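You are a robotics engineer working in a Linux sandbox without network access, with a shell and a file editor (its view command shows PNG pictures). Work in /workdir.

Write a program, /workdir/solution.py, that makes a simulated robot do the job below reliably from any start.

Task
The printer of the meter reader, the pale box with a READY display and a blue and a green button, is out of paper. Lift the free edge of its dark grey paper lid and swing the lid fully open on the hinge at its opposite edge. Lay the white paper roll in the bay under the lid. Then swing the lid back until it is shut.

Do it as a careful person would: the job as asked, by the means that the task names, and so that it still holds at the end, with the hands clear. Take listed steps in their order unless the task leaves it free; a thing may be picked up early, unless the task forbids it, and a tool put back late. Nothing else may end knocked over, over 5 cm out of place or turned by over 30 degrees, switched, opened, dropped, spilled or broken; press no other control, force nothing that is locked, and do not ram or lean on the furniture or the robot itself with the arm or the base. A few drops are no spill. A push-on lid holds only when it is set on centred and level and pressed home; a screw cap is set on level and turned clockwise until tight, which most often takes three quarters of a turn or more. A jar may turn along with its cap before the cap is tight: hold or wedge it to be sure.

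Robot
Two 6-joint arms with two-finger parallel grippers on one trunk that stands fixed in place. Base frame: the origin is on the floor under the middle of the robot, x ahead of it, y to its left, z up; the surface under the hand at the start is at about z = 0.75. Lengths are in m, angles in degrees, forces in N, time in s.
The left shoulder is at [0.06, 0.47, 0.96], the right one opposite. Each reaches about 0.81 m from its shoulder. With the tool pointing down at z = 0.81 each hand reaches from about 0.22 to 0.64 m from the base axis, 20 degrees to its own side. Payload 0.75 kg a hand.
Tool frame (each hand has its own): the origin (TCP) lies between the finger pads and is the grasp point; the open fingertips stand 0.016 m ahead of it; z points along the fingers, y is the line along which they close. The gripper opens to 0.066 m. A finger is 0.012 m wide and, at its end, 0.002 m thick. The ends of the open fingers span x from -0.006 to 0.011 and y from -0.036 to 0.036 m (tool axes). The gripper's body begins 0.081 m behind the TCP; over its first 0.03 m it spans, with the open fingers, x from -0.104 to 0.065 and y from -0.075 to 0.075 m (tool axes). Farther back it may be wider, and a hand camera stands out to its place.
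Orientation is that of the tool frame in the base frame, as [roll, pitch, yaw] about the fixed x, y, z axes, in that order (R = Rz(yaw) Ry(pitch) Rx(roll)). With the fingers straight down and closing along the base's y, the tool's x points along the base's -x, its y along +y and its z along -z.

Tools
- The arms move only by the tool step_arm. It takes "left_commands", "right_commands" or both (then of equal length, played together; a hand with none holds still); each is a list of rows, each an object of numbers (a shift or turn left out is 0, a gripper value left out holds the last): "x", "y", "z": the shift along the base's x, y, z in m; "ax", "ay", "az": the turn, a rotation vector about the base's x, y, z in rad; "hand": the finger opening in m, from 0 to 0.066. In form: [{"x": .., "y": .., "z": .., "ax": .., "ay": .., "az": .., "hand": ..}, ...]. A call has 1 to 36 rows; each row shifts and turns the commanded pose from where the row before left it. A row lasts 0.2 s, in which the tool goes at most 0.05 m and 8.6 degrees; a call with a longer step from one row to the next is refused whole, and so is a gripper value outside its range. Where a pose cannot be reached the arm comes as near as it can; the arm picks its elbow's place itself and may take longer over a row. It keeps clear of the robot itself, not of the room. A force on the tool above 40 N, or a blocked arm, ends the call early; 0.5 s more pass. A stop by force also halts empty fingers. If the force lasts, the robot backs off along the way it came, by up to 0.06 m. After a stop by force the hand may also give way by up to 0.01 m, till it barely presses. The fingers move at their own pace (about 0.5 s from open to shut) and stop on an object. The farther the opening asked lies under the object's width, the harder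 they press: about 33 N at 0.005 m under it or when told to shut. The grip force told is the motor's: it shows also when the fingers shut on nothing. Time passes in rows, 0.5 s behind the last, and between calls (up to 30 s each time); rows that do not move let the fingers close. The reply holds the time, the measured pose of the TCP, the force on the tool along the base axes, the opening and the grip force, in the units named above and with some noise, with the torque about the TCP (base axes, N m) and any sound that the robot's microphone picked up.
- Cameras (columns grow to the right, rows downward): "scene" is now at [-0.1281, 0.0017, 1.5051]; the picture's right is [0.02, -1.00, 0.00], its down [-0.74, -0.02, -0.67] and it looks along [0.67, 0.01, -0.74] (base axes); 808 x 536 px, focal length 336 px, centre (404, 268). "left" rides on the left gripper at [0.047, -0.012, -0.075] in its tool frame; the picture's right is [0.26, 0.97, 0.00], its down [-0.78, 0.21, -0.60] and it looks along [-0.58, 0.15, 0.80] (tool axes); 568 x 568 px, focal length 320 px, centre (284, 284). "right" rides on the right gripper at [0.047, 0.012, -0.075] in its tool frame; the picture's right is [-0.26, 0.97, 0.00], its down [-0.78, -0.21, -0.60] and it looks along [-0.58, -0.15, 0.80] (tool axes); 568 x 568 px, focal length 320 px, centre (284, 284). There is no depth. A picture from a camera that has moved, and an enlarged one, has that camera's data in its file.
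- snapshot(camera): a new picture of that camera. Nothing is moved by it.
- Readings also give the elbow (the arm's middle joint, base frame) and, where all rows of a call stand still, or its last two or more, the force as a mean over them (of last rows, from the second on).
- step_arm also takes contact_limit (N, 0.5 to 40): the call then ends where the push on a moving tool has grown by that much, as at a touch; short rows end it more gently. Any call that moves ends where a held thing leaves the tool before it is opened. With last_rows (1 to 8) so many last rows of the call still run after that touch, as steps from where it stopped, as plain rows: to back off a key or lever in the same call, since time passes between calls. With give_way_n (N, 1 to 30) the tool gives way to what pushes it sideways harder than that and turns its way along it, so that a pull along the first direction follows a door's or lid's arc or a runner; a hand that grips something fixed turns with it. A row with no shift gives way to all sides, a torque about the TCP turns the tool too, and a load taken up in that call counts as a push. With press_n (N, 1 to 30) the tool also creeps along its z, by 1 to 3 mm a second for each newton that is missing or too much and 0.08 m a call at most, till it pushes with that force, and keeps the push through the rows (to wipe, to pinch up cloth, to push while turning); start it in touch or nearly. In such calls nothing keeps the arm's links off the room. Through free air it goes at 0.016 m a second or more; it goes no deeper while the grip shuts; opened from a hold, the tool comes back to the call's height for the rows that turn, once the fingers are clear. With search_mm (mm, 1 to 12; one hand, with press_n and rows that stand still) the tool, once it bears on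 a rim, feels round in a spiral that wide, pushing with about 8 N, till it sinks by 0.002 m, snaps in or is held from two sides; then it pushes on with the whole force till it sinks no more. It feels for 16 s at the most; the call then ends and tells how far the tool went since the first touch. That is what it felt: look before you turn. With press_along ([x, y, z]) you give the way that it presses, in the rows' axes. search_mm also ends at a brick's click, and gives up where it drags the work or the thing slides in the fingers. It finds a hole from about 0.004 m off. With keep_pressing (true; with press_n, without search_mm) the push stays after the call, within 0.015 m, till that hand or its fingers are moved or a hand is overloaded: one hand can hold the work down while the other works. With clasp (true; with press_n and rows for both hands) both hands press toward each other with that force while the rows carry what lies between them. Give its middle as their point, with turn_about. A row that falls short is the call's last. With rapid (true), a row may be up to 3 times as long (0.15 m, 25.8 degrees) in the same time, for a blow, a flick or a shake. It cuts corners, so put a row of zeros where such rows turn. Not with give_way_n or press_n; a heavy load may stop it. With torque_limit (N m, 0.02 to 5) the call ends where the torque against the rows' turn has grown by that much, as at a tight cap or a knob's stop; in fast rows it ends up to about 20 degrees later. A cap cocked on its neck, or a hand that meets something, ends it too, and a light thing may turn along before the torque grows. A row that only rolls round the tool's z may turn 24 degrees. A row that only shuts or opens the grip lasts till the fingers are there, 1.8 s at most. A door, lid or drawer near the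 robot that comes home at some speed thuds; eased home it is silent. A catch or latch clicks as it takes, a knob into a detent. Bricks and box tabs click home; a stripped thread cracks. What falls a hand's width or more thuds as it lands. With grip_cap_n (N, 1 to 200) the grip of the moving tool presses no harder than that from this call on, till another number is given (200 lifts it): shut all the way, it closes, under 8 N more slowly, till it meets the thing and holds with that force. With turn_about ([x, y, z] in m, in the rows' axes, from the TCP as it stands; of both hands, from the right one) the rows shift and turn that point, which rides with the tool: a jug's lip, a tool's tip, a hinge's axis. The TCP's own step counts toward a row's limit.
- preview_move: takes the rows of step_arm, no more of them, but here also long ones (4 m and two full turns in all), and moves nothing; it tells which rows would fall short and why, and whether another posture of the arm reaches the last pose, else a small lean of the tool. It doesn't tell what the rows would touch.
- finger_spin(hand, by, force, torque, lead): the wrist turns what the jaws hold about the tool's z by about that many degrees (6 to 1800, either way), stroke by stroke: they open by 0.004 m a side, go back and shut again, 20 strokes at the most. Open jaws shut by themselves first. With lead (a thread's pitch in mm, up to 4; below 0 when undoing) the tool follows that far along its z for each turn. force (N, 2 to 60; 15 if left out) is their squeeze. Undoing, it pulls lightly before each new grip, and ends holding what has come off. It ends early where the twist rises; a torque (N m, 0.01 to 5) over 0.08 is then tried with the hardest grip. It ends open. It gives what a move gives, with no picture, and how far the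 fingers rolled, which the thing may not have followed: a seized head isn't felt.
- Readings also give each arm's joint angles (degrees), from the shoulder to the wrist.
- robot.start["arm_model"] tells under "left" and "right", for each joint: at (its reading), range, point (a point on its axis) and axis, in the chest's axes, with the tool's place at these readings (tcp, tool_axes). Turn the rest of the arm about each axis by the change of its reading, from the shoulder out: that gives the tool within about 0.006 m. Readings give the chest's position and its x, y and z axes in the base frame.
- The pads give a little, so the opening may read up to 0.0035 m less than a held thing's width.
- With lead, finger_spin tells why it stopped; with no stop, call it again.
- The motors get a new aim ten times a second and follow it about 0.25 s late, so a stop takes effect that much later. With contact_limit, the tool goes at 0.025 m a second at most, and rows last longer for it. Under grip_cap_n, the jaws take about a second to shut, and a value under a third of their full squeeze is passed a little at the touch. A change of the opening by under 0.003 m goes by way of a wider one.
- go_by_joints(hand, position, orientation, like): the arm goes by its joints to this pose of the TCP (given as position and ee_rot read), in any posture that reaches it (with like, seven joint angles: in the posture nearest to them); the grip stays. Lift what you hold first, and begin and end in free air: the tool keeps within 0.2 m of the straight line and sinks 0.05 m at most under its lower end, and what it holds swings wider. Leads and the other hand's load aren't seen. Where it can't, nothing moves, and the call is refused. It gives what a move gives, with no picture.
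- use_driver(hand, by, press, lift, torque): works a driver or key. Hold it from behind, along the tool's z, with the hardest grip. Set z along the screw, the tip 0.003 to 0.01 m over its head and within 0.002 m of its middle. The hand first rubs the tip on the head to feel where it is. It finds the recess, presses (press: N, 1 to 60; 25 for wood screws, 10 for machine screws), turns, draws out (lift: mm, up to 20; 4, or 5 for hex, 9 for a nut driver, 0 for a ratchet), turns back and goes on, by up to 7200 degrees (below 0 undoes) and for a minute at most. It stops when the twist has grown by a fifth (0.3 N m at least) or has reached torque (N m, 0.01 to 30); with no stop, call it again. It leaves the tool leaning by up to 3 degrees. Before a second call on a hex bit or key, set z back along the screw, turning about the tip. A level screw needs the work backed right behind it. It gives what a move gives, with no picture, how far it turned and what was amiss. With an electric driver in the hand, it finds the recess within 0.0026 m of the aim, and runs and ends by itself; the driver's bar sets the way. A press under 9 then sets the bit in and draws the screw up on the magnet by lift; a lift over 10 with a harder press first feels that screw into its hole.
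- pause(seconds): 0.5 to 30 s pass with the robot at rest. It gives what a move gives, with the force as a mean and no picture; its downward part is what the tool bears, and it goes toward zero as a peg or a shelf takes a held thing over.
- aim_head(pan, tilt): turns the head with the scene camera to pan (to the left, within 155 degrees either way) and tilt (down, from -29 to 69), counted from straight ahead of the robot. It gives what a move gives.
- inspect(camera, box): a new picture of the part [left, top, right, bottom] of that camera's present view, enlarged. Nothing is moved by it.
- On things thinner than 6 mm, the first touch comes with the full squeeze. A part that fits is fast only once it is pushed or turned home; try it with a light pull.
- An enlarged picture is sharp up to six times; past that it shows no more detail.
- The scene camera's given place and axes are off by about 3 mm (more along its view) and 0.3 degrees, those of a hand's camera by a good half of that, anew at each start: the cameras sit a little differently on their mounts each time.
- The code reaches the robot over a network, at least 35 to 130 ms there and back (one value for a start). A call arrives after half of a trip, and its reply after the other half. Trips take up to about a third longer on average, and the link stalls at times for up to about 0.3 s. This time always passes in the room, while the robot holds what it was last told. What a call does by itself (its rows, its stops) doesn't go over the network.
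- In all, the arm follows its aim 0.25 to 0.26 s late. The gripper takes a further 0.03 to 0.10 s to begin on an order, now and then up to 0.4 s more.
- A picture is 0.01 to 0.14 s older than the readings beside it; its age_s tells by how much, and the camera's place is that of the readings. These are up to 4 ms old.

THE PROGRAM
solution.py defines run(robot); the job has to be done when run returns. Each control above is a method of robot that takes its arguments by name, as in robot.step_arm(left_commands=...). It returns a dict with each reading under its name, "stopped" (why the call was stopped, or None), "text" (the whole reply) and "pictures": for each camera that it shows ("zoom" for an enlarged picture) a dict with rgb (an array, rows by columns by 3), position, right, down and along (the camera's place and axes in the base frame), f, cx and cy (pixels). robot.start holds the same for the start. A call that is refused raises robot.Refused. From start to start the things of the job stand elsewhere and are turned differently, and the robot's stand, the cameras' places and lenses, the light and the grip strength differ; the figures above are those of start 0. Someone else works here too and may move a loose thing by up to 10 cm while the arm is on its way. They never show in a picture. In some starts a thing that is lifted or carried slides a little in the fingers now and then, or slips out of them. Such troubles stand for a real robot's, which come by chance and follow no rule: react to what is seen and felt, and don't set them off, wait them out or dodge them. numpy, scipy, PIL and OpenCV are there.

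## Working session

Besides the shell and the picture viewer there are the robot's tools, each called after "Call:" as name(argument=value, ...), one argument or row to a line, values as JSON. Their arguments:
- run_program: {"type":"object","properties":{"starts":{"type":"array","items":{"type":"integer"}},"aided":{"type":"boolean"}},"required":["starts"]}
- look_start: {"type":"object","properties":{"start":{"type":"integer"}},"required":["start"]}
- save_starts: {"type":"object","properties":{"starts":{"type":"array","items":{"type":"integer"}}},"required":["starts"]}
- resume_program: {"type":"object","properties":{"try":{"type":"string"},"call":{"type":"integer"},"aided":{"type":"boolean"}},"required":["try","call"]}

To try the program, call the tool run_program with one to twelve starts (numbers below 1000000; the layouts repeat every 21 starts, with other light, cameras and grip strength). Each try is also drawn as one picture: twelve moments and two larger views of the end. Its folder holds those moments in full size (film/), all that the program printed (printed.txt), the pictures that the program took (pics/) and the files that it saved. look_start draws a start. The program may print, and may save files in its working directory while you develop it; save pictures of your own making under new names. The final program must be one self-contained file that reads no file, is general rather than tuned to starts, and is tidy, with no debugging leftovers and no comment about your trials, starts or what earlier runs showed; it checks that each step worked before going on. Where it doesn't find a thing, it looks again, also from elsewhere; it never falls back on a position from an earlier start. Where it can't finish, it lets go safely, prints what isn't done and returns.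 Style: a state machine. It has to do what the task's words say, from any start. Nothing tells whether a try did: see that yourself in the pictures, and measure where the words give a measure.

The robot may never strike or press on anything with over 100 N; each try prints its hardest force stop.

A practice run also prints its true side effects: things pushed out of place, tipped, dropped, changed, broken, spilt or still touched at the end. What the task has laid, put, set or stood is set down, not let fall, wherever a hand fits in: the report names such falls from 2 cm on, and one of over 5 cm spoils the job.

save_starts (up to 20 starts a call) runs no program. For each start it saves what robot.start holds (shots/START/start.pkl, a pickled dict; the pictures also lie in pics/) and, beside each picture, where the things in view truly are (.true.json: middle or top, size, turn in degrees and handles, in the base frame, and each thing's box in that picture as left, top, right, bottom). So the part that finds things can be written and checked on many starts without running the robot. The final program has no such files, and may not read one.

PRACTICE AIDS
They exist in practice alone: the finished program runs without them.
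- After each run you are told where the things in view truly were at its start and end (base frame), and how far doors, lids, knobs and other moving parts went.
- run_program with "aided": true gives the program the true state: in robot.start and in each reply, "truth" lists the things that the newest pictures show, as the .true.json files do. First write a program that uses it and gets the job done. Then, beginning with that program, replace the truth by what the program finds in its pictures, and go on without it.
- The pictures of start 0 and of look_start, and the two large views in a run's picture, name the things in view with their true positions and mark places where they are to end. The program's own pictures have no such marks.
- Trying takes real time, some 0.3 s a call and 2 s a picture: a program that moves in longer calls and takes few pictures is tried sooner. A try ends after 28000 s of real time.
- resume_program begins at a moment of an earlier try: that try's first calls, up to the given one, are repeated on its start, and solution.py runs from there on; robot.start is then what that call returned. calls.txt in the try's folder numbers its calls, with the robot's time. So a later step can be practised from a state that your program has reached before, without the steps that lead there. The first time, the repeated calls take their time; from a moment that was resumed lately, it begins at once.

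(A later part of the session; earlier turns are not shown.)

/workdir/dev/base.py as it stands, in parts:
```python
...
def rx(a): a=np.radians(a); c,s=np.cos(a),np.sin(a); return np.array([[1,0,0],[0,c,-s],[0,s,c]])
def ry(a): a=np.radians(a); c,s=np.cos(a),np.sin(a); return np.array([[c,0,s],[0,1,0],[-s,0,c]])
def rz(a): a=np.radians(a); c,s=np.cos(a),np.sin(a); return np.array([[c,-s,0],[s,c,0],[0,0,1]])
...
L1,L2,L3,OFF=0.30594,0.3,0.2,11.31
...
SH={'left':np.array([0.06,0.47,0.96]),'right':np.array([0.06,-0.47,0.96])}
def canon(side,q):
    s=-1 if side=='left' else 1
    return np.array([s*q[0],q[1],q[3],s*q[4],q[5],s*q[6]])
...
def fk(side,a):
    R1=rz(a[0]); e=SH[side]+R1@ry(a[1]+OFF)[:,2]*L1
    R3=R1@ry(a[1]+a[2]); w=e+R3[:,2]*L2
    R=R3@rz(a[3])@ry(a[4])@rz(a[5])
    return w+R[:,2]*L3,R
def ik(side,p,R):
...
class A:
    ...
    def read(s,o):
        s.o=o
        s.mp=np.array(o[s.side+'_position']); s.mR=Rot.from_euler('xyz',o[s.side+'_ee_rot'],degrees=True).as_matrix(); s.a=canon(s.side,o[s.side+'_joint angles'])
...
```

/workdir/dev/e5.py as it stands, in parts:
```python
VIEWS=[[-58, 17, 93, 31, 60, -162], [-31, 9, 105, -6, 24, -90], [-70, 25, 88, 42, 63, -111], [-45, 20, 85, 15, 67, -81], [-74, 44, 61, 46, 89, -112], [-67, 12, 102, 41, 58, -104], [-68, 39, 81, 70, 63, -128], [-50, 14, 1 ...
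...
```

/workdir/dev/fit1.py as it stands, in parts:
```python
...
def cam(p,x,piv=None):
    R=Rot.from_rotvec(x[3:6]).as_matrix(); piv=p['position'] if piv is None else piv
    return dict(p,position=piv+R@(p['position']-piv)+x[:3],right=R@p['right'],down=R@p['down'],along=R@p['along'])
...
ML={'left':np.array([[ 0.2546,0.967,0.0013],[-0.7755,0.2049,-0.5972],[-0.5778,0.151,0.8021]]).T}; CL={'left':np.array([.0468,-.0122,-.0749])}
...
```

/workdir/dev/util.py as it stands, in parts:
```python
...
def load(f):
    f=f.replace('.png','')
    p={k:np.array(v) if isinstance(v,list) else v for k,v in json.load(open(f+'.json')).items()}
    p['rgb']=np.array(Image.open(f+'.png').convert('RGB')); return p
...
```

```bash
cd /workdir; cat dev/e4.py; echo ------; cat dev/e5.py; echo -----; cat dev/an.py; echo ----; cat dev/util.py; cat shots/0/pics/*scene.true.json | head -c 3000
```

```text
O=np.array([0.623,0.065,0.78])
def lidpt(phi,u,n,y=0):
    f=np.radians(phi); return O+np.array([.047-u*np.cos(f)+n*np.sin(f),y,.055+u*np.sin(f)+n*np.cos(f)])
def run(robot):
    L=B(robot,'left'); Rr=A(robot,'right')
    L.off=np.array([0,0,0,0,0,-9.]); L.shift=np.array([0.001,.004,.003])
    Rr.goj([0.56,-0.16,0.93],tool(60,35),quiet=True)
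    sc=robot.start['pictures']['scene']
    def look():
        o=zoom(robot,'scene',sc,O+[0,0,.06],50); robot.snapshot(camera='right')
        log('LID',o['truth'] if 0 else (truth(o,'paper lid') or {}).get('now'),'tip',((L.tip()-O)*1e3).round(1))
    def pose(phi): return lidpt(phi,.096,np.interp(phi,[0,60,105],[-.014,-.007,-.003])),tool(-22,np.interp(phi,[0,105],[73,57]))
    p,R=pose(0)
    L.jump(p+[-.04,0.01,.05],R,hand=0.); L.line([(p+[-.03,0,0],R)]); L.settle(); robot.snapshot(camera='left')
    L.line([(p,R)],step=.01); L.settle(); look()
    L.line([pose(f) for f in range(5,31,5)],step=.01); look()
    p,R=pose(30); L.line([(p+[-.025,0,0],R)],step=.01); robot.pause(seconds=2); look()
    L.line([pose(25)],step=.01); L.line([pose(f) for f in range(30,71,5)],step=.01); look()
    L.line([pose(f) for f in range(75,106,5)],step=.01); look()
    p,R=pose(105); L.line([(p-R[:,2]*.06,R)],step=.02); look()
    L.line([(O+[-.08,.08,.16],tool(-30,35))],hand=.066); robot.snapshot(camera='left'); look()
    def shut(phi): return lidpt(phi,.075,np.interp(phi,[0,40,105],[.005,.012,.028]),np.interp(phi,[0,105],[.02,.028])),tool(np.interp(phi,[0,105],[-45,-62]),np.interp(phi,[0,105],[45,80]))
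    p,R=shut(105)
    L.line([(p+[-.03,.08,0.02],R)],hand=0.); L.line([(p+[.005,.045,0],R),(p+[.005,0,0],R)],step=.01); L.settle(); look()
    L.line([shut(f) for f in range(105,59,-5)],step=.01); look()
    L.line([shut(f) for f in range(55,19,-5)],step=.01); look()
    L.line([shut(f) for f in range(15,-3,-2)],step=.006); look()
    p,R=shut(0); L.line([(p+[-.03,.03,.08],R)]); look()
------
VIEWS=[[-58, 17, 93, 31, 60, -162], [-31, 9, 105, -6, 24, -90], [-70, 25, 88, 42, 63, -111], [-45, 20, 85, 15, 67, -81], [-74, 44, 61, 46, 89, -112], [-67, 12, 102, 41, 58, -104], [-68, 39, 81, 70, 63, -128], [-50, 14, 100, 35, 48, -81], [-56, 8, 99, 17, 64, -60], [-65, 26, 81, 39, 66, -69], [-40, 20, 100, 24, 45, -51], [-42, 1, 117, 17, 32, -33], [-32, 3, 118, -7, 41, 8], [-44, 7, 104, 5, 47, -1], [-37, 1, 128, 7, 19, 9], [-58, 7, 124, 69, 53, -11], [-23, 37, 57, -2, 82, 123], [-61, 31, 74, 45, 67, 94], [-56, 2, 127, 74, 45, 79], [-44, 45, 56, 56, 67, 105], [-70, 23, 105, 63, 69, 142], [-59, 24, 98, 64, 50, 152]]
def run(robot):
    L=B(robot,'left'); Rr=A(robot,'right'); D=[robot.start]
    Rr.goj([0.3,-0.45,1.1],tool(0,0),quiet=True)
    for a in VIEWS:
        L.follow([np.array(a,float)],step=.04); o=robot.snapshot(camera='left'); D.append(o)
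    pickle.dump(D,open('views.pkl','wb'))
-----
from fit1 import *
import glob,time
data={}
for f in sorted(glob.glob('../runs/008*/views.pkl')):
    D=pickle.load(open(f,'rb')); rows=[]; t=time.time()
    for o in D:
        p=inP(o['pictures']['left']); r=hand_fit(p,G)
        rows.append(({k:v for k,v in o.items() if k.startswith('left')},p,r))
    data[f]=rows; print(f,time.time()-t,[(r['n'],round(float(r['inl']),2)) if r else None for _,_,r in rows])
g=dict(G); free=[k for k in g if k not in('bx','gy','by','pz','hx1','tz0','tz1','tx')]
use=[(p,r) for rows in data.values() for _,p,r in rows if r and r['inl']>.7]
for it in range(3):
    H=np.zeros((len(free),)*2); b=np.zeros(len(free))
    for p,r in use:
        u=r['use']; F=lambda gg,x:((proj(cam(p,x,r['piv']),edges(gg,r['C'])[u,:3])-r['f'][u])*r['nrm'][u]).sum(1)
        for _ in range(2):
            e=F(g,r['x']); Jx=np.stack([(F(g,r['x']+d*1e-5)-e)*1e5 for d in np.eye(6)],1); r['x']=r['x']-np.linalg.lstsq(Jx,e,rcond=None)[0]
        e=F(g,r['x']); Jg=np.stack([(F(dict(g,**{k:g[k]+1e-5}),r['x'])-e)*1e5 for k in free],1)
        Jg-=Jx@np.linalg.lstsq(Jx,Jg,rcond=None)[0]; H+=Jg.T@Jg; b+=Jg.T@e
    d=-np.linalg.solve(H+1e4*np.eye(len(free)),b)
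    for k,v in zip(free,d): g[k]+=v
print({k:round(float(v)*1e3,2) for k,v in g.items()})
pickle.dump((g,data),open('an.pkl','wb'))
----
from base import *
import json
from PIL import Image
def load(f):
    f=f.replace('.png','')
    p={k:np.array(v) if isinstance(v,list) else v for k,v in json.load(open(f+'.json')).items()}
    p['rgb']=np.array(Image.open(f+'.png').convert('RGB')); return p
def hit(p,u,v,z):
    r=p['along']+(u-p['cx'])/p['f']*p['right']+(v-p['cy'])/p['f']*p['down']
    o=p['position']; return o+r*(z-o[2])/r[2]
def save(f,a): Image.fromarray(np.clip(a,0,255).astype('uint8')).save(f)
{"time_s": 0.0, "things": [{"name": "paper lid", "centre": [0.62, 0.065, 0.835], "handles": [[0.569, 0.065, 0.835]], "moves": "turns", "axis": [0.0, 1.0, 0.0], "pivot": [0.67, 0.18, 0.835], "now": -0.0, "shut_open": [0.0, 105.0], "box": [372, 221, 405, 246]}, {"name": "printer paper roll", "centre": [0.274, -0.033, 0.771], "size": [0.057, 0.042, 0.042], "yaw": -132.0, "tilt": 0, "foot_top_z": [0.75, 0.792], "box": [409, 335, 438, 364]}, {"name": "bench scale tare button", "centre": [0.504, -0.15, 0.769], "handles": [[0.504, -0.15, 0.771]], "moves": "slides", "axis": [0.0, 0.0, -1.0], "now": -0.0, "shut_open": [0.0, 0.002]}, {"name": "ultrasonic water meter", "centre": [0.538, -0.307, 0.803], "size": [0.162, 0.09, 0.098], "yaw": -90.0, "tilt": 0, "foot_top_z": [0.754, 0.852], "box": [487, 239, 547, 279]}, {"name": "bench scale", "centre": [0.59, -0.095, 0.759], "size": [0.17, 0.22, 0.018], "yaw": -90.0, "tilt": 0, "foot_top_z": [0.75, 0.768], "box": [414, 232, 473, 286]}, {"name": "read button", "centre": [0.529, 0.19, 0.788], "handles": [[0.529, 0.19, 0.793]], "moves": "slides", "axis": [0.0, 0.0, -1.0], "now": -0.0, "shut_open": [0.0, 0.004], "box": [341, 262, 349, 269]},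 {"name": "print button", "centre": [0.529, 0.14, 0.788], "handles": [[0.529, 0.14, 0.793]], "moves": "slides", "axis": [0.0, 0.0, -1.0], "now": -0.0, "shut_open": [0.0, 0.004], "box": [358, 262, 366, 269]}, {"name": "tester clamp lever", "centre": [0.55, 0.44, 0.846], "handles": [[0.55, 0.39, 0.852]], "moves": "turns", "axis": [0.0, 0.0, 1.0], "pivot": [0.55, 0.485, 0.83], "now": 0.0, "shut_open": [0.0, 90.0], "box": [233, 239, 284, 252]}, {"name": "meter reader", "centre": [0.588, 0.18, 0.791], "size": [0.33, 0.175, 0.082], "yaw": -90.0, "tilt": 0, "foot_top_z": [0.75, 0.832], "box": [291, 222, 406, 281]}, {"name": "ultrasonic water meter", "centre": [0.66, -0.307, 0.803], "size": [0.162, 0.09, 0.098], "yaw": -90.0, "tilt": 0, "foot_top_z": [0.754, 0.852], "box": [482, 213, 536, 243]}]}
```

View /workdir/runs/007_start0/pics/039_zoom.png

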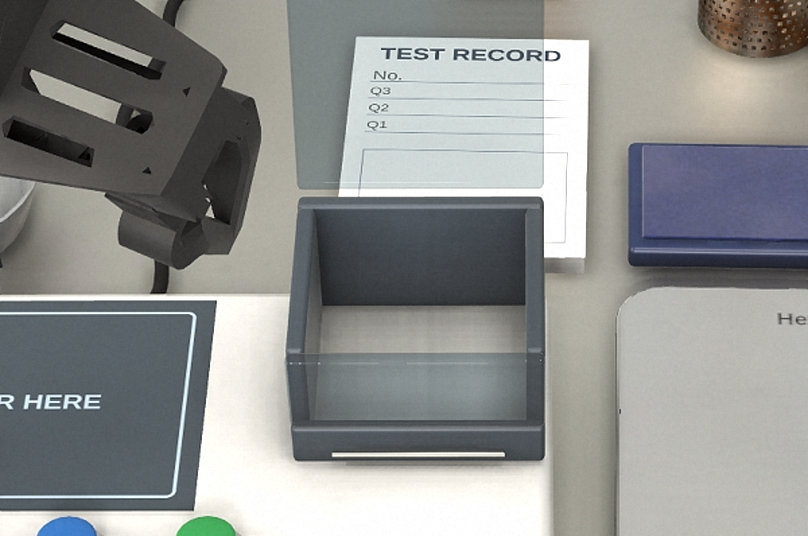

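View /workdir/start0/pics/000_scene.png

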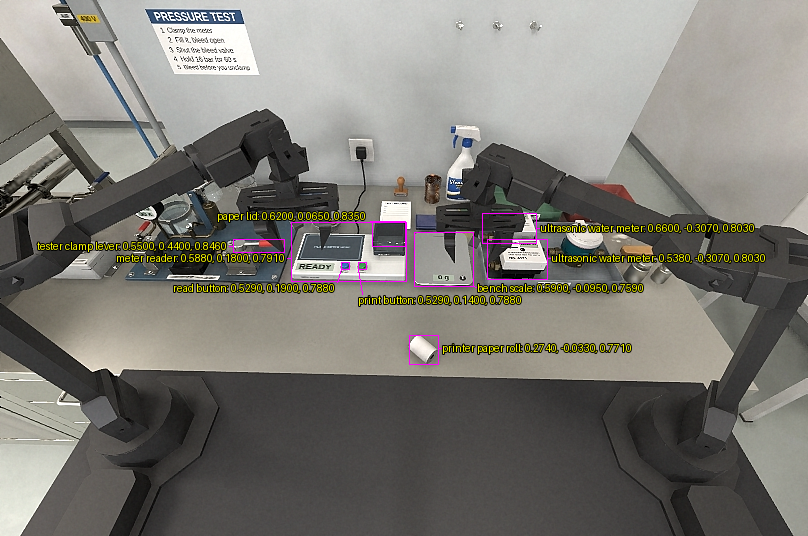

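```bash
cd /workdir/dev; cat > em.py <<'EOF'
from fit1 import *
g,data=pickle.load(open('an.pkl','rb'))
def meas(rows):
    out=[]
    for o,p,r in rows:
        if not r or r['inl']<.7: continue
        a=canon('left',o['left_joint angles'])
        mp=np.array(o['left_position']); mR=Rot.from_euler('xyz',o['left_ee_rot'],degrees=True).as_matrix()
        aa=min(ik('left',r['piv']+O,r['R']),key=lambda b:np.abs(a-b).sum())
        q=cam(p,r['x'],r['piv'])
        out.append(dict(a=aa,a0=a,C=q['position']+O,M=np.c_[q['right'],q['down'],q['along']],cov=r['cov'],r=r,dp=r['piv']+O-mp,dR=np.degrees(Rot.from_matrix(r['R']@mR.T).as_rotvec())))
    return out
for f,rows in data.items():
    Ms=meas(rows)
    def res(x,raw=False):
        E=[]
        for m in Ms:
            p,R=fk('left',m['a']+x[:6]); C=p+R@(CL['left']+x[6:9]); M=R@Rot.from_rotvec(x[9:12]).as_matrix()@ML['left']
            dr=Rot.from_matrix(m['M']@M.T).as_rotvec()
            # error at tcp
            tcp_m=m['C']-m['M']@M.T@(C-p)
            e=np.r_[tcp_m-p,dr]
            E.append(e if raw else np.linalg.solve(np.linalg.cholesky(m['cov']*.25+np.diag([.0005**2]*3+[.002**2]*3)),e))
        if raw: return np.array(E)
        return np.r_[np.ravel(E),x[6:9]/.002,x[9:12]/.004,x[:6]/4]
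    s=least_squares(res,np.zeros(12),x_scale=[1]*6+[.001]*3+[.01]*3,loss='soft_l1')
    E=res(s.x,True)
    print(f,len(Ms),'off',s.x[:6].round(2),'mount',(s.x[6:9]*1e3).round(1),np.degrees(s.x[9:12]).round(2),'rms',(E[:,:3].std(0)*1e3).round(2),np.degrees(E[:,3:].std(0)).round(2))
    if '0/' in f:
        for m,e in zip(Ms,E): print(m['a'].round(0),(e[:3]*1e3).round(1),np.degrees(e[3:]).round(2),(np.sqrt(np.diag(m['cov']))[:3]*1e3).round(1),(m['dp']*1e3).round(1),m['dR'].round(1),(m['a']-m['a0']).round(1))
EOF
python3 em.py
```

```text
Traceback (most recent call last):
  File "/workdir/dev/em.py", line 14, in <module>
    Ms=meas(rows)
  File "/workdir/dev/em.py", line 7, in meas
    a=canon('left',o['left_joint angles'])
                   ~^^^^^^^^^^^^^^^^^^^^^
KeyError: 'left_joint angles'
```

```bash
cd /workdir/dev; python3 -c "
import pickle
g,data=pickle.load(open('an.pkl','rb'))
for f,rows in data.items(): print(f,[list(r[0].keys()) for r in rows[:2]]); print(rows[1][0])
D=pickle.load(open('../runs/008_start0/views.pkl','rb')); print(D[1].keys(), D[1]['text'])
"
```

```text
../runs/008_start0/views.pkl [['left_position', 'left_ee_rot', 'left_wrist_force', 'left_moment', 'left_finger_gap', 'left_grip_force', 'left_joint angles', 'left_elbow'], []]
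{}
../runs/008_start1/views.pkl [['left_position', 'left_ee_rot', 'left_wrist_force', 'left_moment', 'left_finger_gap', 'left_grip_force', 'left_joint angles', 'left_elbow'], []]
{}
../runs/008_start4/views.pkl [['left_position', 'left_ee_rot', 'left_wrist_force', 'left_moment', 'left_finger_gap', 'left_grip_force', 'left_joint angles', 'left_elbow'], []]
{}
../runs/008_start8/views.pkl [['left_position', 'left_ee_rot', 'left_wrist_force', 'left_moment', 'left_finger_gap', 'left_grip_force', 'left_joint angles', 'left_elbow'], []]
{}
dict_keys(['stopped', 'text', 'taken', 'pictures']) taken
```

```bash
cd /workdir/dev; python3 - <<'EOF'
import re
s=open('em.py').read()
s=s.replace("""    for o,p,r in rows:
        if not r or r['inl']<.7: continue
        a=canon('left',o['left_joint angles'])
        mp=np.array(o['left_position']); mR=Rot.from_euler('xyz',o['left_ee_rot'],degrees=True).as_matrix()
""","""    for (o,p,r),a in zip(rows[1:],VIEWS):
        if not r or r['inl']<.7: continue
        a=np.array(a,float)
""").replace(",dp=r['piv']+O-mp,dR=np.degrees(Rot.from_matrix(r['R']@mR.T).as_rotvec())","").replace("(m['dp']*1e3).round(1),m['dR'].round(1),","")
s=s.replace("g,data=","exec(open('e5.py').readline())\ng,data=")
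open('em.py','w').write(s)
EOF
python3 em.py; python3 -c "
import pickle,numpy as np
from fit1 import *
for st in range(0,8):
  o=pickle.load(open(f'../shots/{st}/start.pkl','rb')); p=o['pictures']['left']
  mp=np.array(o['left_position']); mR=Rot.from_euler('xyz',o['left_ee_rot'],degrees=True).as_matrix()
  print(mR.T@(p['position']-mp), np.degrees(Rot.from_matrix(ML['left'].T@mR.T@np.c_[p['right'],p['down'],p['along']]).as_rotvec()), p['position'],p['right'])
"
```

```text
../runs/008_start0/views.pkl 21 off [ 0.41 -0.   -0.29 -0.47  1.3  -8.42] mount [-0.5 -0.5 -0.9] [-0.03  0.32 -0.01] rms [0.91 0.67 0.74] [0.16 0.13 0.12]
[ -59.   18.   93.   32.   61. -162.] [1.2 0.2 1.7] [0.   0.2  0.02] [0.5 1.  1. ] [-0.6  1.2 -0.   0.5  1.  -0.4]
[-30.   8. 106.  -5.  23. -91.] [-0.2  0.  -0.4] [-0.09  0.21 -0.15] [0.6 1.  0.6] [ 0.8 -0.9  0.6  1.2 -0.8 -1.2]
[ -71.   25.   88.   41.   63. -111.] [-2.5  1.2  0.8] [-0.02 -0.13 -0.37] [1.5 1.1 1.3] [-0.6  0.5  0.5 -0.5 -0.4  0.2]
[-45.  19.  86.  15.  66. -81.] [0.1 0.7 1.4] [-0.37 -0.03 -0.07] [0.5 0.7 0.7] [ 0.4 -0.7  0.7  0.  -1.1  0.5]
[ -67.   12.  100.   41.   59. -104.] [-1.   0.7  0.6] [-0.02 -0.04 -0.15] [1.  1.1 1.3] [ 0.   0.4 -1.7  0.3  0.8 -0.3]
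[ -68.   39.   82.   70.   63. -129.] [-1.2 -0.6 -0.1] [ 0.06 -0.02 -0.22] [1.3 0.9 0.8] [-0.1 -0.1  1.4  0.3 -0.3 -0.9]
[-50.  14.  99.  34.  48. -80.] [-0.2  0.3  0.5] [-0.11  0.02 -0.13] [0.4 0.6 0.6] [ 0.4 -0.2 -1.2 -0.5 -0.3  0.7]
[-56.   9.  99.  17.  64. -60.] [0.3 0.8 0.9] [-0.03  0.03 -0.02] [0.7 1.1 1.1] [-0.4  0.5 -0.1 -0.2  0.1  0.2]
[-65.  26.  82.  39.  65. -69.] [-0.5 -0.1  0.4] [ 0.04  0.05 -0.03] [1.  0.8 1. ] [ 0.3 -0.3  1.  -0.4 -0.6  0.2]
[-40.  21.  98.  23.  46. -50.] [ 0.3 -0.3  0.1] [ 0.01  0.01 -0.08] [0.3 0.5 0.5] [-0.2  0.6 -1.9 -0.6  1.1  0.5]
[-42.   0. 117.  17.  32. -33.] [ 0.  -0.3 -0.7] [0.01 0.11 0.09] [0.4 0.8 0.6] [ 0.  -0.9  0.4 -0.4 -0.3  0.1]
[-32.   3. 118.  -8.  41.   9.] [ 0.4 -1.   0.4] [0.31 0.07 0.22] [0.8 0.9 1.1] [ 0.4  0.1  0.4 -0.8  0.4  0.9]
[-44.   8. 104.   4.  47.  -0.] [ 0.6  0.4 -0.5] [0.02 0.09 0.08] [0.5 0.8 0.9] [ 0.3  0.7 -0.3 -0.7 -0.2  0.5]
[-37.  -0. 128.   4.  20.  12.] [ 0.2 -0.4 -0.3] [0.06 0.23 0.04] [0.3 0.6 0.5] [-0.1 -1.3 -0.3 -2.6  0.8  3.1]
[-58.   7. 124.  69.  51. -11.] [ 0.2  0.2 -0.9] [ 0.01  0.08 -0.07] [0.3 0.7 0.5] [-0.   0.5  0.5  0.3 -1.9 -0.1]
[-23.  39.  55.  -0.  85. 121.] [ 2.2 -1.8  1.2] [0.25 0.38 0.06] [0.6 0.8 0.3] [-0.1  2.3 -2.1  1.9  2.8 -2. ]
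[-61.  31.  75.  45.  67.  94.] [ 0.5 -0.2  0.9] [ 0.06  0.21 -0.  ] [1.  1.6 1.2] [-0.2 -0.4  1.2 -0.3  0.3 -0.3]
[-56.   1. 127.  73.  44.  80.] [ 0.7  0.7 -0.5] [-0.13  0.26  0.  ] [0.4 0.9 0.6] [-0.1 -1.4  0.1 -1.4 -0.6  1.3]
[-44.  47.  55.  57.  67. 105.] [ 0.5 -0.5  0.9] [-0.45  0.13 -0.13] [1.5 1.3 0.4] [ 0.4  1.8 -0.9  1.1  0.3 -0.1]
[-71.  23. 107.  65.  69. 140.] [0.5 0.4 0.5] [-0.06 -0.04 -0.04] [0.7 0.7 1. ] [-0.5 -0.3  1.6  1.6 -0.3 -2.5]
[-59.  24.  98.  64.  50. 151.] [ 0.2 -0.1  1.5] [-0.12  0.29  0.07] [0.5 0.6 0.9] [-0.   0.  -0.1  0.4 -0.3 -1. ]
../runs/008_start1/views.pkl 21 off [ 0.58 -0.39  0.67 -2.23 -1.11 -1.21] mount [ 2.  -0.5 -2.6] [ 0.05 -0.05 -0.  ] rms [1.8  1.7  0.81] [0.43 0.41 0.24]
../runs/008_start4/views.pkl 22 off [-1.52 -0.38  0.8   1.88 -2.92  1.47] mount [-0.4  0.6 -3.5] [ 0.18  0.03 -0.  ] rms [1.12 2.14 0.72] [0.22 0.35 0.22]
../runs/008_start8/views.pkl 21 off [-1.13  1.01 -0.74  4.19  1.   -1.15] mount [ 0.1 -0.5 -0.9] [ 0.06 -0.15  0.  ] rms [0.72 1.54 1.45] [0.22 0.14 0.24]
[ 0.0468 -0.0122 -0.0749] [ 0.0001  0.0014 -0.001 ] [0.2525 0.1779 1.1714] [-0.2546  0.967   0.0085]
[ 0.0474 -0.0126 -0.0744] [-0.0636  0.2206  0.0289] [0.2151 0.1116 1.1694] [-0.2546  0.9669  0.0123]
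[ 0.0475 -0.0124 -0.0745] [ 0.0443  0.0197 -0.0445] [0.2575 0.1687 1.1799] [-0.2553  0.9668  0.0083]
[ 0.0468 -0.0123 -0.0748] [-0.0133  0.0853  0.0693] [0.2663 0.1542 1.1584] [-0.2544  0.967   0.0121]
[ 0.0469 -0.0128 -0.0746] [ 0.0305  0.1476 -0.0306] [0.2481 0.1841 1.1771] [-0.2547  0.967   0.0107]
[ 0.0472 -0.0122 -0.0748] [0.0905 0.1873 0.0231] [0.2574 0.17   1.1523] [-0.2561  0.9666  0.0114]
[ 0.0475 -0.0123 -0.075 ] [-0.125   0.1903  0.0099] [0.2562 0.1707 1.1673] [-0.2563  0.9665  0.0113]
[ 0.0473 -0.0125 -0.0748] [ 0.1053  0.0893 -0.0587] [0.3476 0.2319 1.1163] [-0.2545  0.967   0.0066]
```

```bash
cd /workdir/dev; cat > em2.py <<'EOF'
from fit1 import *
exec(open('e5.py').readline())
g,data=pickle.load(open('an.pkl','rb'))
def meas(rows):
    out=[]; prev=canon('left',rows[0][0]['left_joint angles'])
    for (o,p,r),a in zip(rows[1:],VIEWS):
        a=np.array(a,float)
        aa=min(ik('left',r['piv']+O,r['R']),key=lambda b:np.abs(a-b).sum()); d=np.sign(aa-prev); prev=aa
        if not r or r['inl']<.7: continue
        q=cam(p,r['x'],r['piv'])
        out.append(dict(a=aa,C=q['position']+O,M=np.c_[q['right'],q['down'],q['along']],cov=r['cov'],d=d,tau=tau(aa)))
    return out
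def tau(a):
    def U(a):
        R1=rz(a[0]); e=R1@ry(a[1]+OFF)[:,2]*L1; w=e+(R1@ry(a[1]+a[2]))[:,2]*L2; p,R=fk('left',a); t=p-SH['left']-R[:,2]*.11-R[:,0]*.01
        return 9.8*(.8*e[2]*.68+.4*(e[2]+.45*(w[2]-e[2]))+.4*(w[2]*.8+e[2]*.2)+.7*t[2])
    return -np.array([(U(a+e*.01)-U(a))/np.radians(.01) for e in np.eye(6)])
ALL={f:meas(rows) for f,rows in data.items()}
for name in ['base','reader','sag','back','sgn','scale','sin','sin2']:
  print(name)
  for f,Ms in ALL.items():
    def ext(m,x):
        a=np.radians(m['a'])
        return {'sag':x[:6]*m['tau'],'back':x[:6]*m['d'],'sgn':x[:6]*np.sign(m['tau']),'scale':x[:6]*a,'sin':x[:6]*np.sin(a)+x[6:]*np.cos(a),'sin2':x[:6]*np.sin(2*a)+x[6:]*np.cos(2*a)}.get(name,0)
    def res(x,raw=False):
        E=[]
        for m in Ms:
            p,R=fk('left',m['a']+x[:6]+ext(m,x[16:]))
            if name!='base': p=O+rz(x[15])@(p-O)+x[12:15]; R=rz(x[15])@R
            C=p+R@(CL['left']+x[6:9]); M=R@Rot.from_rotvec(x[9:12]).as_matrix()@ML['left']
            dr=Rot.from_matrix(m['M']@M.T).as_rotvec()
            e=np.r_[m['C']-m['M']@M.T@(C-p)-p,dr]
            E.append(e if raw else np.linalg.solve(np.linalg.cholesky(m['cov']*.25+np.diag([.0003**2]*3+[.001**2]*3)),e))
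        if raw: return np.array(E)
        return np.r_[np.ravel(E),x[6:9]/.002,x[9:12]/.004,x[:6]/4,x[12:15]/.001,x[15]/.5,x[16:]/1]
    s=least_squares(res,np.zeros(28),x_scale=[1]*6+[.001]*3+[.01]*3+[.001]*3+[1]*13,loss='soft_l1')
    E=res(s.x,True)
    print(' %.0f'%s.cost,'off',s.x[:6].round(1),'mt',(s.x[6:9]*1e3).round(1),'rd',(s.x[12:15]*1e3).round(1),s.x[15].round(1),'rms',(E[:,:3].std(0)*1e3).round(1),np.degrees(E[:,3:].std(0)).round(2),s.x[16:22 if name[:3]!='sin' else 28].round(2) if name not in('base','reader') else '')
EOF
python3 em2.py
```

```text
base
 89 off [ 0.4  0.  -0.3 -0.4  1.3 -8.5] mt [-0.5 -0.5 -1. ] rd [0. 0. 0.] 0.0 rms [0.9 0.7 0.7] [0.16 0.12 0.12] 
 179 off [ 0.6 -0.3  0.6 -2.3 -1.1 -1.1] mt [ 2.2 -0.5 -2.9] rd [0. 0. 0.] 0.0 rms [1.8 1.7 0.8] [0.43 0.4  0.23] 
 271 off [-1.5 -0.3  0.7  1.8 -2.9  1.6] mt [-0.4  0.6 -3.8] rd [0. 0. 0.] 0.0 rms [1.1 2.1 0.7] [0.22 0.34 0.2 ] 
 199 off [-1.1  0.9 -0.7  4.1  0.9 -1. ] mt [ 0.3 -0.5 -1.2] rd [0. 0. 0.] 0.0 rms [0.7 1.6 1.3] [0.22 0.12 0.24] 
reader
 54 off [ 0.3 -0.1  0.1 -0.5  1.3 -8.7] mt [ 0.1 -0.7 -2.8] rd [ 3.  -0.8 -0.3] -0.1 rms [0.7 0.7 0.5] [0.17 0.07 0.12] 
 130 off [ 0.8  0.  -0.1 -2.3 -0.9 -1. ] mt [ 1.9 -0.7 -1.4] rd [-4.5  1.2 -0.3] -0.1 rms [1.8 1.6 0.7] [0.44 0.41 0.22] 
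 59 off [-0.9 -0.1 -0.3  1.8 -2.9  2.6] mt [-1.3  1.2  0.7] rd [-9.7  0.8 -1. ] 0.2 rms [0.5 0.7 0.4] [0.17 0.1  0.12] 
 183 off [-1.   0.5 -0.3  4.1  0.9 -0.7] mt [ 0.3 -0.2 -1.9] rd [ 1.9 -1.1 -1.9] 0.3 rms [0.8 1.6 1.1] [0.23 0.11 0.25] 
sag
 52 off [ 0.3  0.   0.  -0.4  1.3 -8.8] mt [ 0.1 -0.7 -2.6] rd [ 2.6 -0.8  0.1] -0.2 rms [0.6 0.7 0.5] [0.17 0.07 0.12] [-0.   -0.02 -0.01  0.06 -0.04  0.43]
 121 off [ 0.7 -0.3 -0.2 -2.2 -1.  -1. ] mt [ 1.7 -0.6 -2.4] rd [-2.7  0.9 -1.3] -0.0 rms [1.8 1.6 0.7] [0.42 0.43 0.21] [ 0.    0.01  0.11  0.02 -0.57 -0.36]
 57 off [-0.9 -0.3 -0.3  1.9 -2.9  2.5] mt [-1.3  1.2  0.7] rd [-8.9  0.7 -1.2] 0.3 rms [0.5 0.7 0.4] [0.17 0.09 0.12] [-0.    0.01  0.06  0.2  -0.03 -0.16]
 156 off [-1.1  0.8  0.2  4.2  0.9 -1. ] mt [ 0.2 -0.2 -2.4] rd [ 2.4 -1.1 -1.4] 0.2 rms [0.8 1.3 1.1] [0.22 0.13 0.22] [-0.   -0.03 -0.12 -0.14 -1.02 -1.1 ]
back
 53 off [ 0.3 -0.2  0.1 -0.5  1.3 -8.7] mt [ 0.  -0.7 -2.7] rd [ 3.  -0.8 -0.4] -0.1 rms [0.7 0.7 0.5] [0.17 0.07 0.11] [-0.01  0.   -0.01 -0.02 -0.01 -0.02]
 105 off [ 0.7 -0.2  0.  -2.2 -0.8 -0.9] mt [ 1.9 -0.6 -1.9] rd [-3.2  1.  -1.8] -0.0 rms [1.7 1.6 0.7] [0.44 0.39 0.21] [-0.04  0.01 -0.07 -0.1  -0.05 -0.06]
 51 off [-0.9 -0.2 -0.2  1.9 -2.9  2.5] mt [-1.3  1.2  0.9] rd [-9.4  0.8 -1.1] 0.3 rms [0.5 0.7 0.4] [0.17 0.09 0.11] [-0.02  0.   -0.04 -0.03 -0.04 -0.01]
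 171 off [-1.1  0.4 -0.3  4.1  1.  -0.7] mt [ 0.2 -0.2 -1.6] rd [ 2.2 -1.1 -2.5] 0.3 rms [0.8 1.5 1.1] [0.22 0.1  0.25] [-0.04 -0.   -0.04 -0.09 -0.03 -0.14]
sgn
 54 off [ 0.3 -0.1  0.1 -0.4  1.3 -8.7] mt [ 0.1 -0.7 -2.8] rd [ 3.1 -0.8 -0.3] -0.1 rms [0.7 0.7 0.5] [0.17 0.07 0.12] [ 0.   -0.01  0.01  0.02 -0.    0.  ]
 125 off [ 0.7 -0.1 -0.  -2.2 -0.9 -1. ] mt [ 1.9 -0.6 -1.6] rd [-3.8  1.1 -0.9] -0.1 rms [1.8 1.6 0.7] [0.43 0.41 0.22] [-0.   -0.01 -0.    0.02 -0.07 -0.07]
 59 off [-0.9 -0.1 -0.2  1.8 -2.9  2.5] mt [-1.3  1.2  0.7] rd [-9.7  0.8 -1. ] 0.2 rms [0.5 0.7 0.4] [0.17 0.1  0.12] [-0.   -0.01 -0.01  0.01 -0.01 -0.  ]
 172 off [-1.1  0.4 -0.1  4.1  0.9 -0.9] mt [ 0.3 -0.1 -2.1] rd [ 2.8 -1.2 -1.9] 0.3 rms [0.8 1.5 1.1] [0.22 0.13 0.23] [ 0.    0.02 -0.01  0.04 -0.12 -0.06]
scale
 50 off [ 0.3 -0.   0.  -0.4  1.3 -8.7] mt [ 0.1 -0.7 -2.5] rd [ 2.4 -0.8  0.2] -0.2 rms [0.7 0.7 0.5] [0.17 0.07 0.11] [-0.03 -0.1  -0.02 -0.05 -0.03 -0.02]
 121 off [ 0.7 -0.2  0.5 -2.2 -1.  -1. ] mt [ 2.  -0.7 -2.5] rd [-2.8  0.9 -1.6] -0.0 rms [1.8 1.7 0.7] [0.43 0.42 0.19] [-0.1  -0.08 -0.21 -0.05  0.05 -0.04]
 51 off [-1.  -0.2  0.3  1.9 -2.8  2.5] mt [-1.1  1.1  0.4] rd [-8.7  0.7 -1.5] 0.3 rms [0.5 0.7 0.4] [0.17 0.08 0.11] [-0.06 -0.11 -0.23 -0.09 -0.12 -0.01]
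 173 off [-1.   0.5 -0.9  4.   0.5 -0.8] mt [ 0.1 -0.2 -2. ] rd [ 1.8 -1.  -1.8] 0.3 rms [0.9 1.6 1.1] [0.23 0.13 0.24] [ 0.04  0.24  0.33  0.1   0.43 -0.04]
sin
 48 off [-0.5  0.6 -0.1 -0.4  1.4 -8.8] mt [ 0.1 -0.7 -2.4] rd [ 2.4 -0.8  0.4] -0.2 rms [0.6 0.7 0.5] [0.17 0.07 0.1 ] [-0.66 -0.34  0.17 -0.11 -0.14 -0.05  0.52 -0.55  0.01 -0.03 -0.14 -0.  ]
 110 off [-0.1  0.4 -0.8 -2.3 -1.  -1. ] mt [ 2.  -0.9 -2.4] rd [-4.   1.1 -0.9] -0.1 rms [1.7 1.7 0.7] [0.43 0.42 0.17] [-0.84 -0.31  0.82 -0.05 -0.   -0.08  0.39 -0.37  0.17  0.14 -0.03 -0.12]
 49 off [-1.5 -0.2 -0.1  1.8 -2.8  2.5] mt [-1.1  1.1  0.5] rd [-9.   0.8 -1.3] 0.3 rms [0.5 0.7 0.4] [0.17 0.08 0.1 ] [-0.5  -0.14 -0.02 -0.09 -0.23 -0.04  0.3   0.05  0.25  0.1  -0.04 -0.05]
 157 off [-1.4  0.8 -1.4  4.4  0.8 -0.9] mt [-0.  -0.4 -1.3] rd [ 1.1 -0.8 -1. ] 0.3 rms [0.9 1.3 1. ] [0.23 0.12 0.22] [-0.31  0.18  0.99 -0.27  0.37 -0.09  0.18 -0.19 -0.48 -0.24 -0.18 -0.19]
sin2
 48 off [ 0.1  0.1 -0.1 -0.5  1.3 -8.7] mt [ 0.1 -0.7 -2.4] rd [ 2.4 -0.8  0.3] -0.2 rms [0.6 0.7 0.5] [0.17 0.07 0.1 ] [-0.2  -0.17 -0.01 -0.01 -0.09  0.05 -0.04 -0.11 -0.08  0.05  0.   -0.02]
 108 off [ 0.5 -0.1 -0.  -2.3 -0.9 -1. ] mt [ 2.  -0.9 -2.2] rd [-3.   1.  -1.2] -0.0 rms [1.7 1.7 0.7] [0.41 0.41 0.2 ] [-0.21 -0.12  0.12  0.06 -0.04  0.06 -0.09 -0.06 -0.27  0.13  0.01 -0.09]
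 50 off [-1.1 -0.3 -0.   1.8 -2.9  2.5] mt [-1.2  1.1  0.6] rd [-8.7  0.7 -1.3] 0.3 rms [0.5 0.7 0.4] [0.17 0.08 0.11] [-0.17 -0.05  0.13  0.   -0.06  0.01 -0.04  0.03 -0.03  0.09  0.07 -0.01]
 161 off [-1.2  0.8 -0.7  4.2  0.9 -0.9] mt [-0.  -0.5 -1.4] rd [ 1.6 -1.  -0.6] 0.3 rms [0.9 1.3 1. ] [0.23 0.12 0.23] [-0.16  0.02 -0.3  -0.16 -0.07  0.06 -0.04 -0.22 -0.37 -0.03 -0.22 -0.1 ]
```

```bash
cd /workdir/dev; python3 - <<'EOF'
from fit1 import *
for st in [0,1,4,8,13]:
    o=pickle.load(open(f'../shots/{st}/start.pkl','rb'))
    m=o['arm_model']['left']
    print(st,o['chest position'],o['chest axes'])
    if st in(0,4): print(m)
    a=canon('left',o['left_joint angles']); p,R=fk('left',a); print((p-o['left_position'])*1e3)
EOF
cat > em3.py <<'EOF'
exec(open('em2.py').read().split('ALL=')[0])
ALL={f:meas(rows) for f,rows in data.items()}
def fk2(a,x):
    r=lambda v:Rot.from_rotvec(np.radians(v)).as_matrix()
    R1=r([x[0],x[1],0])@rz(a[0])@rx(x[2]); R2=R1@ry(a[1])@rz(x[3])@rx(x[4]); e=SH['left']+R2@ry(OFF)[:,2]*(L1+x[8]*1e-3)
    R3=R2@ry(a[2])@rx(x[5]); w=e+R3[:,2]*(L2+x[9]*1e-3)
    R=R3@rz(a[3])@rx(x[6])@ry(a[4])@rx(x[7])@rz(a[5])
    return w+R[:,2]*L3,R
for name,idx in [('none',[]),('base',[0,1]),('x2',[2]),('upperroll',[3]),('x4',[4]),('x5',[5]),('x6',[6]),('x7',[7]),('len',[8,9]),('all',list(range(10)))]:
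  print(name)
  for f,Ms in ALL.items():
    k=np.zeros(10); k[idx]=1
    def res(x,raw=False):
        E=[]
        for m in Ms:
            p,R=fk2(m['a']+x[:6],x[16:]*k)
            p=O+rz(x[15])@(p-O)+x[12:15]; R=rz(x[15])@R
            C=p+R@(CL['left']+x[6:9]); M=R@Rot.from_rotvec(x[9:12]).as_matrix()@ML['left']
            dr=Rot.from_matrix(m['M']@M.T).as_rotvec()
            e=np.r_[m['C']-m['M']@M.T@(C-p)-p,dr]
            E.append(e if raw else np.linalg.solve(np.linalg.cholesky(m['cov']*.25+np.diag([.0003**2]*3+[.001**2]*3)),e))
        if raw: return np.array(E)
        return np.r_[np.ravel(E),x[6:9]/.002,x[9:12]/.004,x[:6]/4,x[12:15]/.001,x[15]/.5,x[16:]/1.5]
    s=least_squares(res,np.zeros(26),x_scale=[1]*6+[.001]*3+[.01]*3+[.001]*3+[1]*11,loss='soft_l1')
    E=res(s.x,True)
    print(' %.0f'%s.cost,'off',s.x[:6].round(1),'mt',(s.x[6:9]*1e3).round(1),'rd',(s.x[12:15]*1e3).round(1),s.x[15].round(1),'rms',(E[:,:3].std(0)*1e3).round(1),np.degrees(E[:,3:].std(0)).round(2),s.x[16:][idx].round(2))
EOF
python3 em3.py
```

```text
0 [0.0001, -0.0001, 0.9602] [[1.0, 0.0, 0.0], [0.0, 1.0, 0.0], [0.0, 0.0, 1.0]]
{'at': [49.47, 2.39, 0.0, 80.18, -0.07, 98.03, 49.4], 'range': [[-175.0, 175.0], [-104.0, 70.0], [0.0, 0.0], [2.0, 178.0], [-175.0, 175.0], [-105.0, 126.0], [-175.0, 175.0]], 'point': [[0.06, 0.47, -0.048], [0.06, 0.47, 0.0], [0.06, 0.47, 0.0], [0.1068, 0.4153, 0.2973], [0.2357, 0.2645, 0.3231], [0.3001, 0.1892, 0.3361], [0.2995, 0.1901, 0.2313]], 'axis': [[0.0, 0.0, -1.0], [0.7601, 0.6499, 0.0], [0.0, 0.0, 0.0], [0.7601, 0.6499, 0.0], [-0.6444, 0.7537, -0.1294], [0.76, 0.65, 0.0013], [0.0058, -0.0087, 0.9999]], 'slides': [False, False, False, False, False, False, False], 'tcp': [0.299, 0.1909, 0.1363], 'tool_axes': [[-1.0, 0.0002, 0.005], [0.0002, 1.0, 0.0087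], [-0.005, 0.0087, -1.0]]}
[ 0.3059 -0.3419 -0.527 ]
1 [0.0002, -0.0001, 0.9601] [[1.0, -0.0002, 0.0], [0.0002, 1.0, 0.0], [0.0, 0.0, 1.0]]
[ 0.3561 -0.3874 -0.6039]
4 [0.0001, 0.0001, 0.9602] [[1.0, 0.0, 0.0], [0.0, 1.0, 0.0], [0.0, 0.0, 1.0]]
{'at': [49.32, 1.01, 0.0, 80.72, -0.03, 98.91, 49.22], 'range': [[-175.0, 175.0], [-104.0, 70.0], [0.0, 0.0], [2.0, 178.0], [-175.0, 175.0], [-105.0, 126.0], [-175.0, 175.0]], 'point': [[0.06, 0.47, -0.048], [0.06, 0.47, 0.0], [0.06, 0.47, 0.0], [0.1023, 0.4208, 0.2989], [0.2313, 0.2707, 0.3277], [0.2958, 0.1957, 0.3421], [0.2951, 0.1966, 0.2373]], 'axis': [[0.0, 0.0, -1.0], [0.7583, 0.6519, 0.0], [0.0, 0.0, 0.0], [0.7583, 0.6519, 0.0], [-0.6451, 0.7505, -0.1438], [0.7583, 0.6519, 0.0005], [0.0069, -0.0088, 0.9999]], 'slides': [False, False, False, False, False, False, False], 'tcp': [0.2945, 0.1975, 0.1423], 'tool_axes': [[-1.0, 0.0009, 0.0061], [0.0009, 1.0, 0.0088], [-0.0061, 0.0088, -0.9999]]}
[ 0.2489 -0.4208 -0.0762]
8 [-0.0, -0.0001, 0.9601] [[1.0, 0.0, 0.0], [0.0, 1.0, 0.0], [0.0, 0.0, 1.0]]
[-0.0371 -0.3642 -0.3191]
13 [-0.0029, -0.0088, 0.96] [[1.0, -0.0001, 0.0032], [0.0001, 0.9999, 0.01], [-0.0032, -0.01, 0.9999]]
[0.1306 0.111  0.0788]
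none
 54 off [ 0.3 -0.1  0.1 -0.5  1.3 -8.7] mt [ 0.1 -0.7 -2.8] rd [ 3.  -0.8 -0.3] -0.1 rms [0.7 0.7 0.5] [0.17 0.07 0.12] []
 130 off [ 0.8  0.  -0.1 -2.3 -0.9 -1. ] mt [ 1.9 -0.7 -1.4] rd [-4.5  1.2 -0.3] -0.1 rms [1.8 1.6 0.7] [0.44 0.41 0.22] []
 59 off [-0.9 -0.1 -0.3  1.8 -2.9  2.6] mt [-1.3  1.2  0.7] rd [-9.7  0.8 -1. ] 0.2 rms [0.5 0.7 0.4] [0.17 0.1  0.12] []
 183 off [-1.   0.5 -0.3  4.1  0.9 -0.7] mt [ 0.3 -0.2 -1.9] rd [ 1.9 -1.1 -1.9] 0.3 rms [0.8 1.6 1.1] [0.23 0.11 0.25] []
base
 54 off [ 0.3 -0.2  0.1 -0.5  1.3 -8.8] mt [ 0.  -0.7 -2.7] rd [ 3.1 -0.8 -0.2] -0.1 rms [0.7 0.7 0.6] [0.17 0.07 0.11] [ 0.04 -0.01]
 110 off [ 0.7  0.1 -0.1 -2.4 -1.  -1.2] mt [ 1.6 -0.7 -1.2] rd [-4.1  1.2  0.1] -0.2 rms [1.9 1.6 0.6] [0.42 0.41 0.21] [ 0.23 -0.25]
 58 off [-0.9 -0.1 -0.3  1.9 -2.9  2.6] mt [-1.2  1.2  0.6] rd [-9.7  0.8 -1.1] 0.2 rms [0.5 0.7 0.3] [0.17 0.1  0.12] [0.01 0.07]
 66 off [-1.3  0.3  0.1  3.7  0.7 -1.4] mt [-0.7 -0.2 -0.1] rd [ 3.5 -1.1  0.1] 0.1 rms [0.6 0.8 0.6] [0.18 0.08 0.15] [ 0.68 -0.57]
x2
 54 off [ 0.3 -0.1  0.1 -0.5  1.3 -8.7] mt [ 0.  -0.7 -2.8] rd [ 3.1 -0.8 -0.3] -0.1 rms [0.7 0.7 0.5] [0.17 0.07 0.11] [0.05]
 123 off [ 0.8  0.  -0.1 -2.5 -1.  -1. ] mt [ 1.8 -0.7 -1.4] rd [-4.1  1.2 -0.1] -0.1 rms [1.9 1.6 0.7] [0.43 0.41 0.22] [0.29]
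 59 off [-0.9 -0.1 -0.3  1.8 -2.9  2.6] mt [-1.3  1.2  0.7] rd [-9.7  0.8 -1.1] 0.2 rms [0.5 0.7 0.4] [0.17 0.1  0.12] [-0.03]
 125 off [-1.1  0.6 -0.   3.4  0.6 -1. ] mt [-0.4 -0.2 -0.9] rd [ 2.9 -1.1 -0.1] 0.1 rms [0.5 1.  1.4] [0.2  0.09 0.16] [0.94]
upperroll
 53 off [ 0.2 -0.1  0.1 -0.5  1.3 -8.7] mt [ 0.1 -0.7 -2.7] rd [ 2.9 -0.8 -0.3] -0.1 rms [0.7 0.7 0.5] [0.18 0.08 0.11] [0.12]
 129 off [ 0.6  0.  -0.2 -2.3 -0.9 -0.9] mt [ 1.9 -0.7 -1.3] rd [-4.7  1.2 -0.3] -0.1 rms [1.8 1.6 0.7] [0.43 0.43 0.22] [0.21]
 59 off [-0.9 -0.1 -0.3  1.8 -2.9  2.6] mt [-1.3  1.1  0.7] rd [-9.7  0.8 -1. ] 0.2 rms [0.5 0.7 0.4] [0.17 0.1  0.12] [0.01]
 171 off [-1.6  0.6 -0.5  3.9  0.9 -0.6] mt [ 0.2 -0.2 -1.7] rd [ 1.2 -0.9 -2.2] 0.2 rms [0.7 1.5 1.1] [0.25 0.13 0.24] [0.65]
x4
 54 off [ 0.3 -0.1  0.1 -0.5  1.3 -8.7] mt [ 0.  -0.7 -2.7] rd [ 3.  -0.8 -0.2] -0.1 rms [0.7 0.7 0.5] [0.17 0.07 0.11] [0.03]
 125 off [ 0.8  0.  -0.1 -2.4 -1.  -0.9] mt [ 1.9 -0.7 -1.2] rd [-4.6  1.2 -0.2] -0.1 rms [1.8 1.7 0.7] [0.43 0.41 0.22] [0.14]
 59 off [-0.9 -0.1 -0.3  1.8 -2.9  2.6] mt [-1.3  1.1  0.8] rd [-9.7  0.8 -1. ] 0.2 rms [0.5 0.7 0.4] [0.17 0.1  0.12] [0.02]
 151 off [-0.9  0.6 -0.2  3.8  0.7 -0.8] mt [-0.  -0.1 -0.5] rd [ 1.3 -0.9 -0.3] 0.2 rms [0.7 1.4 1.3] [0.21 0.1  0.18] [0.38]
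x5
 54 off [ 0.3 -0.1  0.1 -0.5  1.3 -8.7] mt [ 0.1 -0.7 -2.8] rd [ 3.  -0.8 -0.3] -0.1 rms [0.7 0.7 0.5] [0.17 0.07 0.11] [-0.03]
 128 off [ 0.7  0.  -0.1 -2.3 -1.  -1. ] mt [ 1.9 -0.7 -1.3] rd [-4.5  1.2 -0.2] -0.1 rms [1.8 1.7 0.7] [0.44 0.4  0.22] [-0.13]
 59 off [-0.9 -0.1 -0.3  1.8 -2.9  2.6] mt [-1.3  1.1  0.7] rd [-9.7  0.8 -1. ] 0.2 rms [0.5 0.7 0.4] [0.17 0.1  0.12] [-0.01]
 160 off [-1.5  0.5 -0.1  4.   0.7 -0.8] mt [ 0.2 -0.1 -1.4] rd [ 2.  -1.1 -0.6] 0.3 rms [0.7 1.6 1.2] [0.22 0.11 0.2 ] [-0.56]
x6
 54 off [ 0.3 -0.1  0.1 -0.5  1.3 -8.7] mt [ 0.1 -0.7 -2.8] rd [ 3.  -0.8 -0.3] -0.1 rms [0.7 0.7 0.5] [0.17 0.07 0.12] [0.01]
 130 off [ 0.8  0.  -0.1 -2.3 -0.9 -1. ] mt [ 1.9 -0.7 -1.4] rd [-4.5  1.2 -0.3] -0.1 rms [1.8 1.6 0.7] [0.44 0.41 0.22] [-0.01]
 59 off [-0.9 -0.1 -0.3  1.8 -2.9  2.5] mt [-1.3  1.2  0.7] rd [-9.7  0.8 -1.1] 0.2 rms [0.5 0.7 0.4] [0.17 0.1  0.12] [0.01]
 179 off [-1.1  0.5 -0.2  4.   0.9 -0.6] mt [ 0.4 -0.2 -1.8] rd [ 2.1 -1.1 -1.2] 0.3 rms [0.8 1.7 1.2] [0.22 0.12 0.23] [-0.25]
x7
 54 off [ 0.3 -0.1  0.1 -0.4  1.3 -8.8] mt [ 0.1 -0.7 -2.8] rd [ 3.  -0.8 -0.3] -0.1 rms [0.7 0.7 0.5] [0.17 0.07 0.12] [0.05]
 130 off [ 0.8  0.  -0.1 -2.3 -0.9 -1. ] mt [ 1.9 -0.7 -1.4] rd [-4.5  1.2 -0.3] -0.1 rms [1.8 1.6 0.7] [0.44 0.41 0.22] [-0.01]
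 59 off [-0.9 -0.1 -0.3  1.9 -2.9  2.5] mt [-1.3  1.1  0.7] rd [-9.7  0.8 -1.1] 0.2 rms [0.5 0.7 0.4] [0.17 0.1  0.12] [0.03]
 181 off [-1.   0.5 -0.3  3.9  0.9 -0.6] mt [ 0.2 -0.2 -1.9] rd [ 2.1 -1.1 -2. ] 0.3 rms [0.8 1.6 1.1] [0.23 0.11 0.23] [-0.19]
len
 52 off [ 0.3 -0.1  0.1 -0.5  1.3 -8.8] mt [ 0.1 -0.7 -2.6] rd [ 2.3 -0.7  0.5] -0.2 rms [0.6 0.7 0.5] [0.17 0.07 0.12] [-0.42  0.86]
 124 off [ 0.7  0.1 -0.2 -2.2 -1.  -1. ] mt [ 2.2 -0.8 -2.7] rd [-2.2  0.9  0.1] -0.0 rms [1.8 1.7 0.7] [0.44 0.41 0.23] [-2.01 -0.97]
 55 off [-0.9 -0.1 -0.3  1.8 -2.9  2.5] mt [-1.1  1.1 -0.2] rd [-7.7  0.7 -1. ] 0.3 rms [0.6 0.7 0.4] [0.17 0.1  0.12] [-1.22 -1.01]
 178 off [-1.   0.4 -0.3  4.   0.9 -0.7] mt [ 0.2 -0.2 -1.6] rd [ 0.9 -0.7 -0.3] 0.2 rms [0.7 1.6 1. ] [0.23 0.11 0.25] [-0.99  1.88]
all
 49 off [ 0.3 -0.1  0.  -0.4  1.3 -8.8] mt [ 0.1 -0.7 -2.5] rd [ 2.2 -0.7  0.8] -0.2 rms [0.6 0.8 0.5] [0.17 0.07 0.12] [-0.04 -0.02 -0.01  0.08  0.07  0.04 -0.06  0.16 -0.53  0.78]
 95 off [ 1.3  0.2 -0.1 -2.2 -1.  -1.2] mt [ 1.8 -0.7 -2.5] rd [-1.1  0.7  0.6] -0.0 rms [1.8 1.7 0.6] [0.42 0.43 0.21] [ 0.15 -0.29 -0.01 -0.14  0.4   0.48 -0.11  0.27 -2.4  -1.73]
 52 off [-0.7 -0.1 -0.4  2.  -2.9  2.5] mt [-1.   1.1 -0.1] rd [-7.9  0.7 -0.7] 0.3 rms [0.6 0.7 0.3] [0.17 0.1  0.12] [ 0.01  0.1  -0.03  0.03  0.18  0.17 -0.04  0.13 -1.54 -1.13]
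 61 off [-1.3  0.3  0.1  3.7  0.7 -1.4] mt [-0.6 -0.2 -0.2] rd [ 3.7 -1.1  1.1] 0.1 rms [0.5 0.9 0.5] [0.17 0.08 0.14] [ 0.66 -0.45  0.14  0.04  0.07 -0.01 -0.01  0.05 -0.91  0.38]
```

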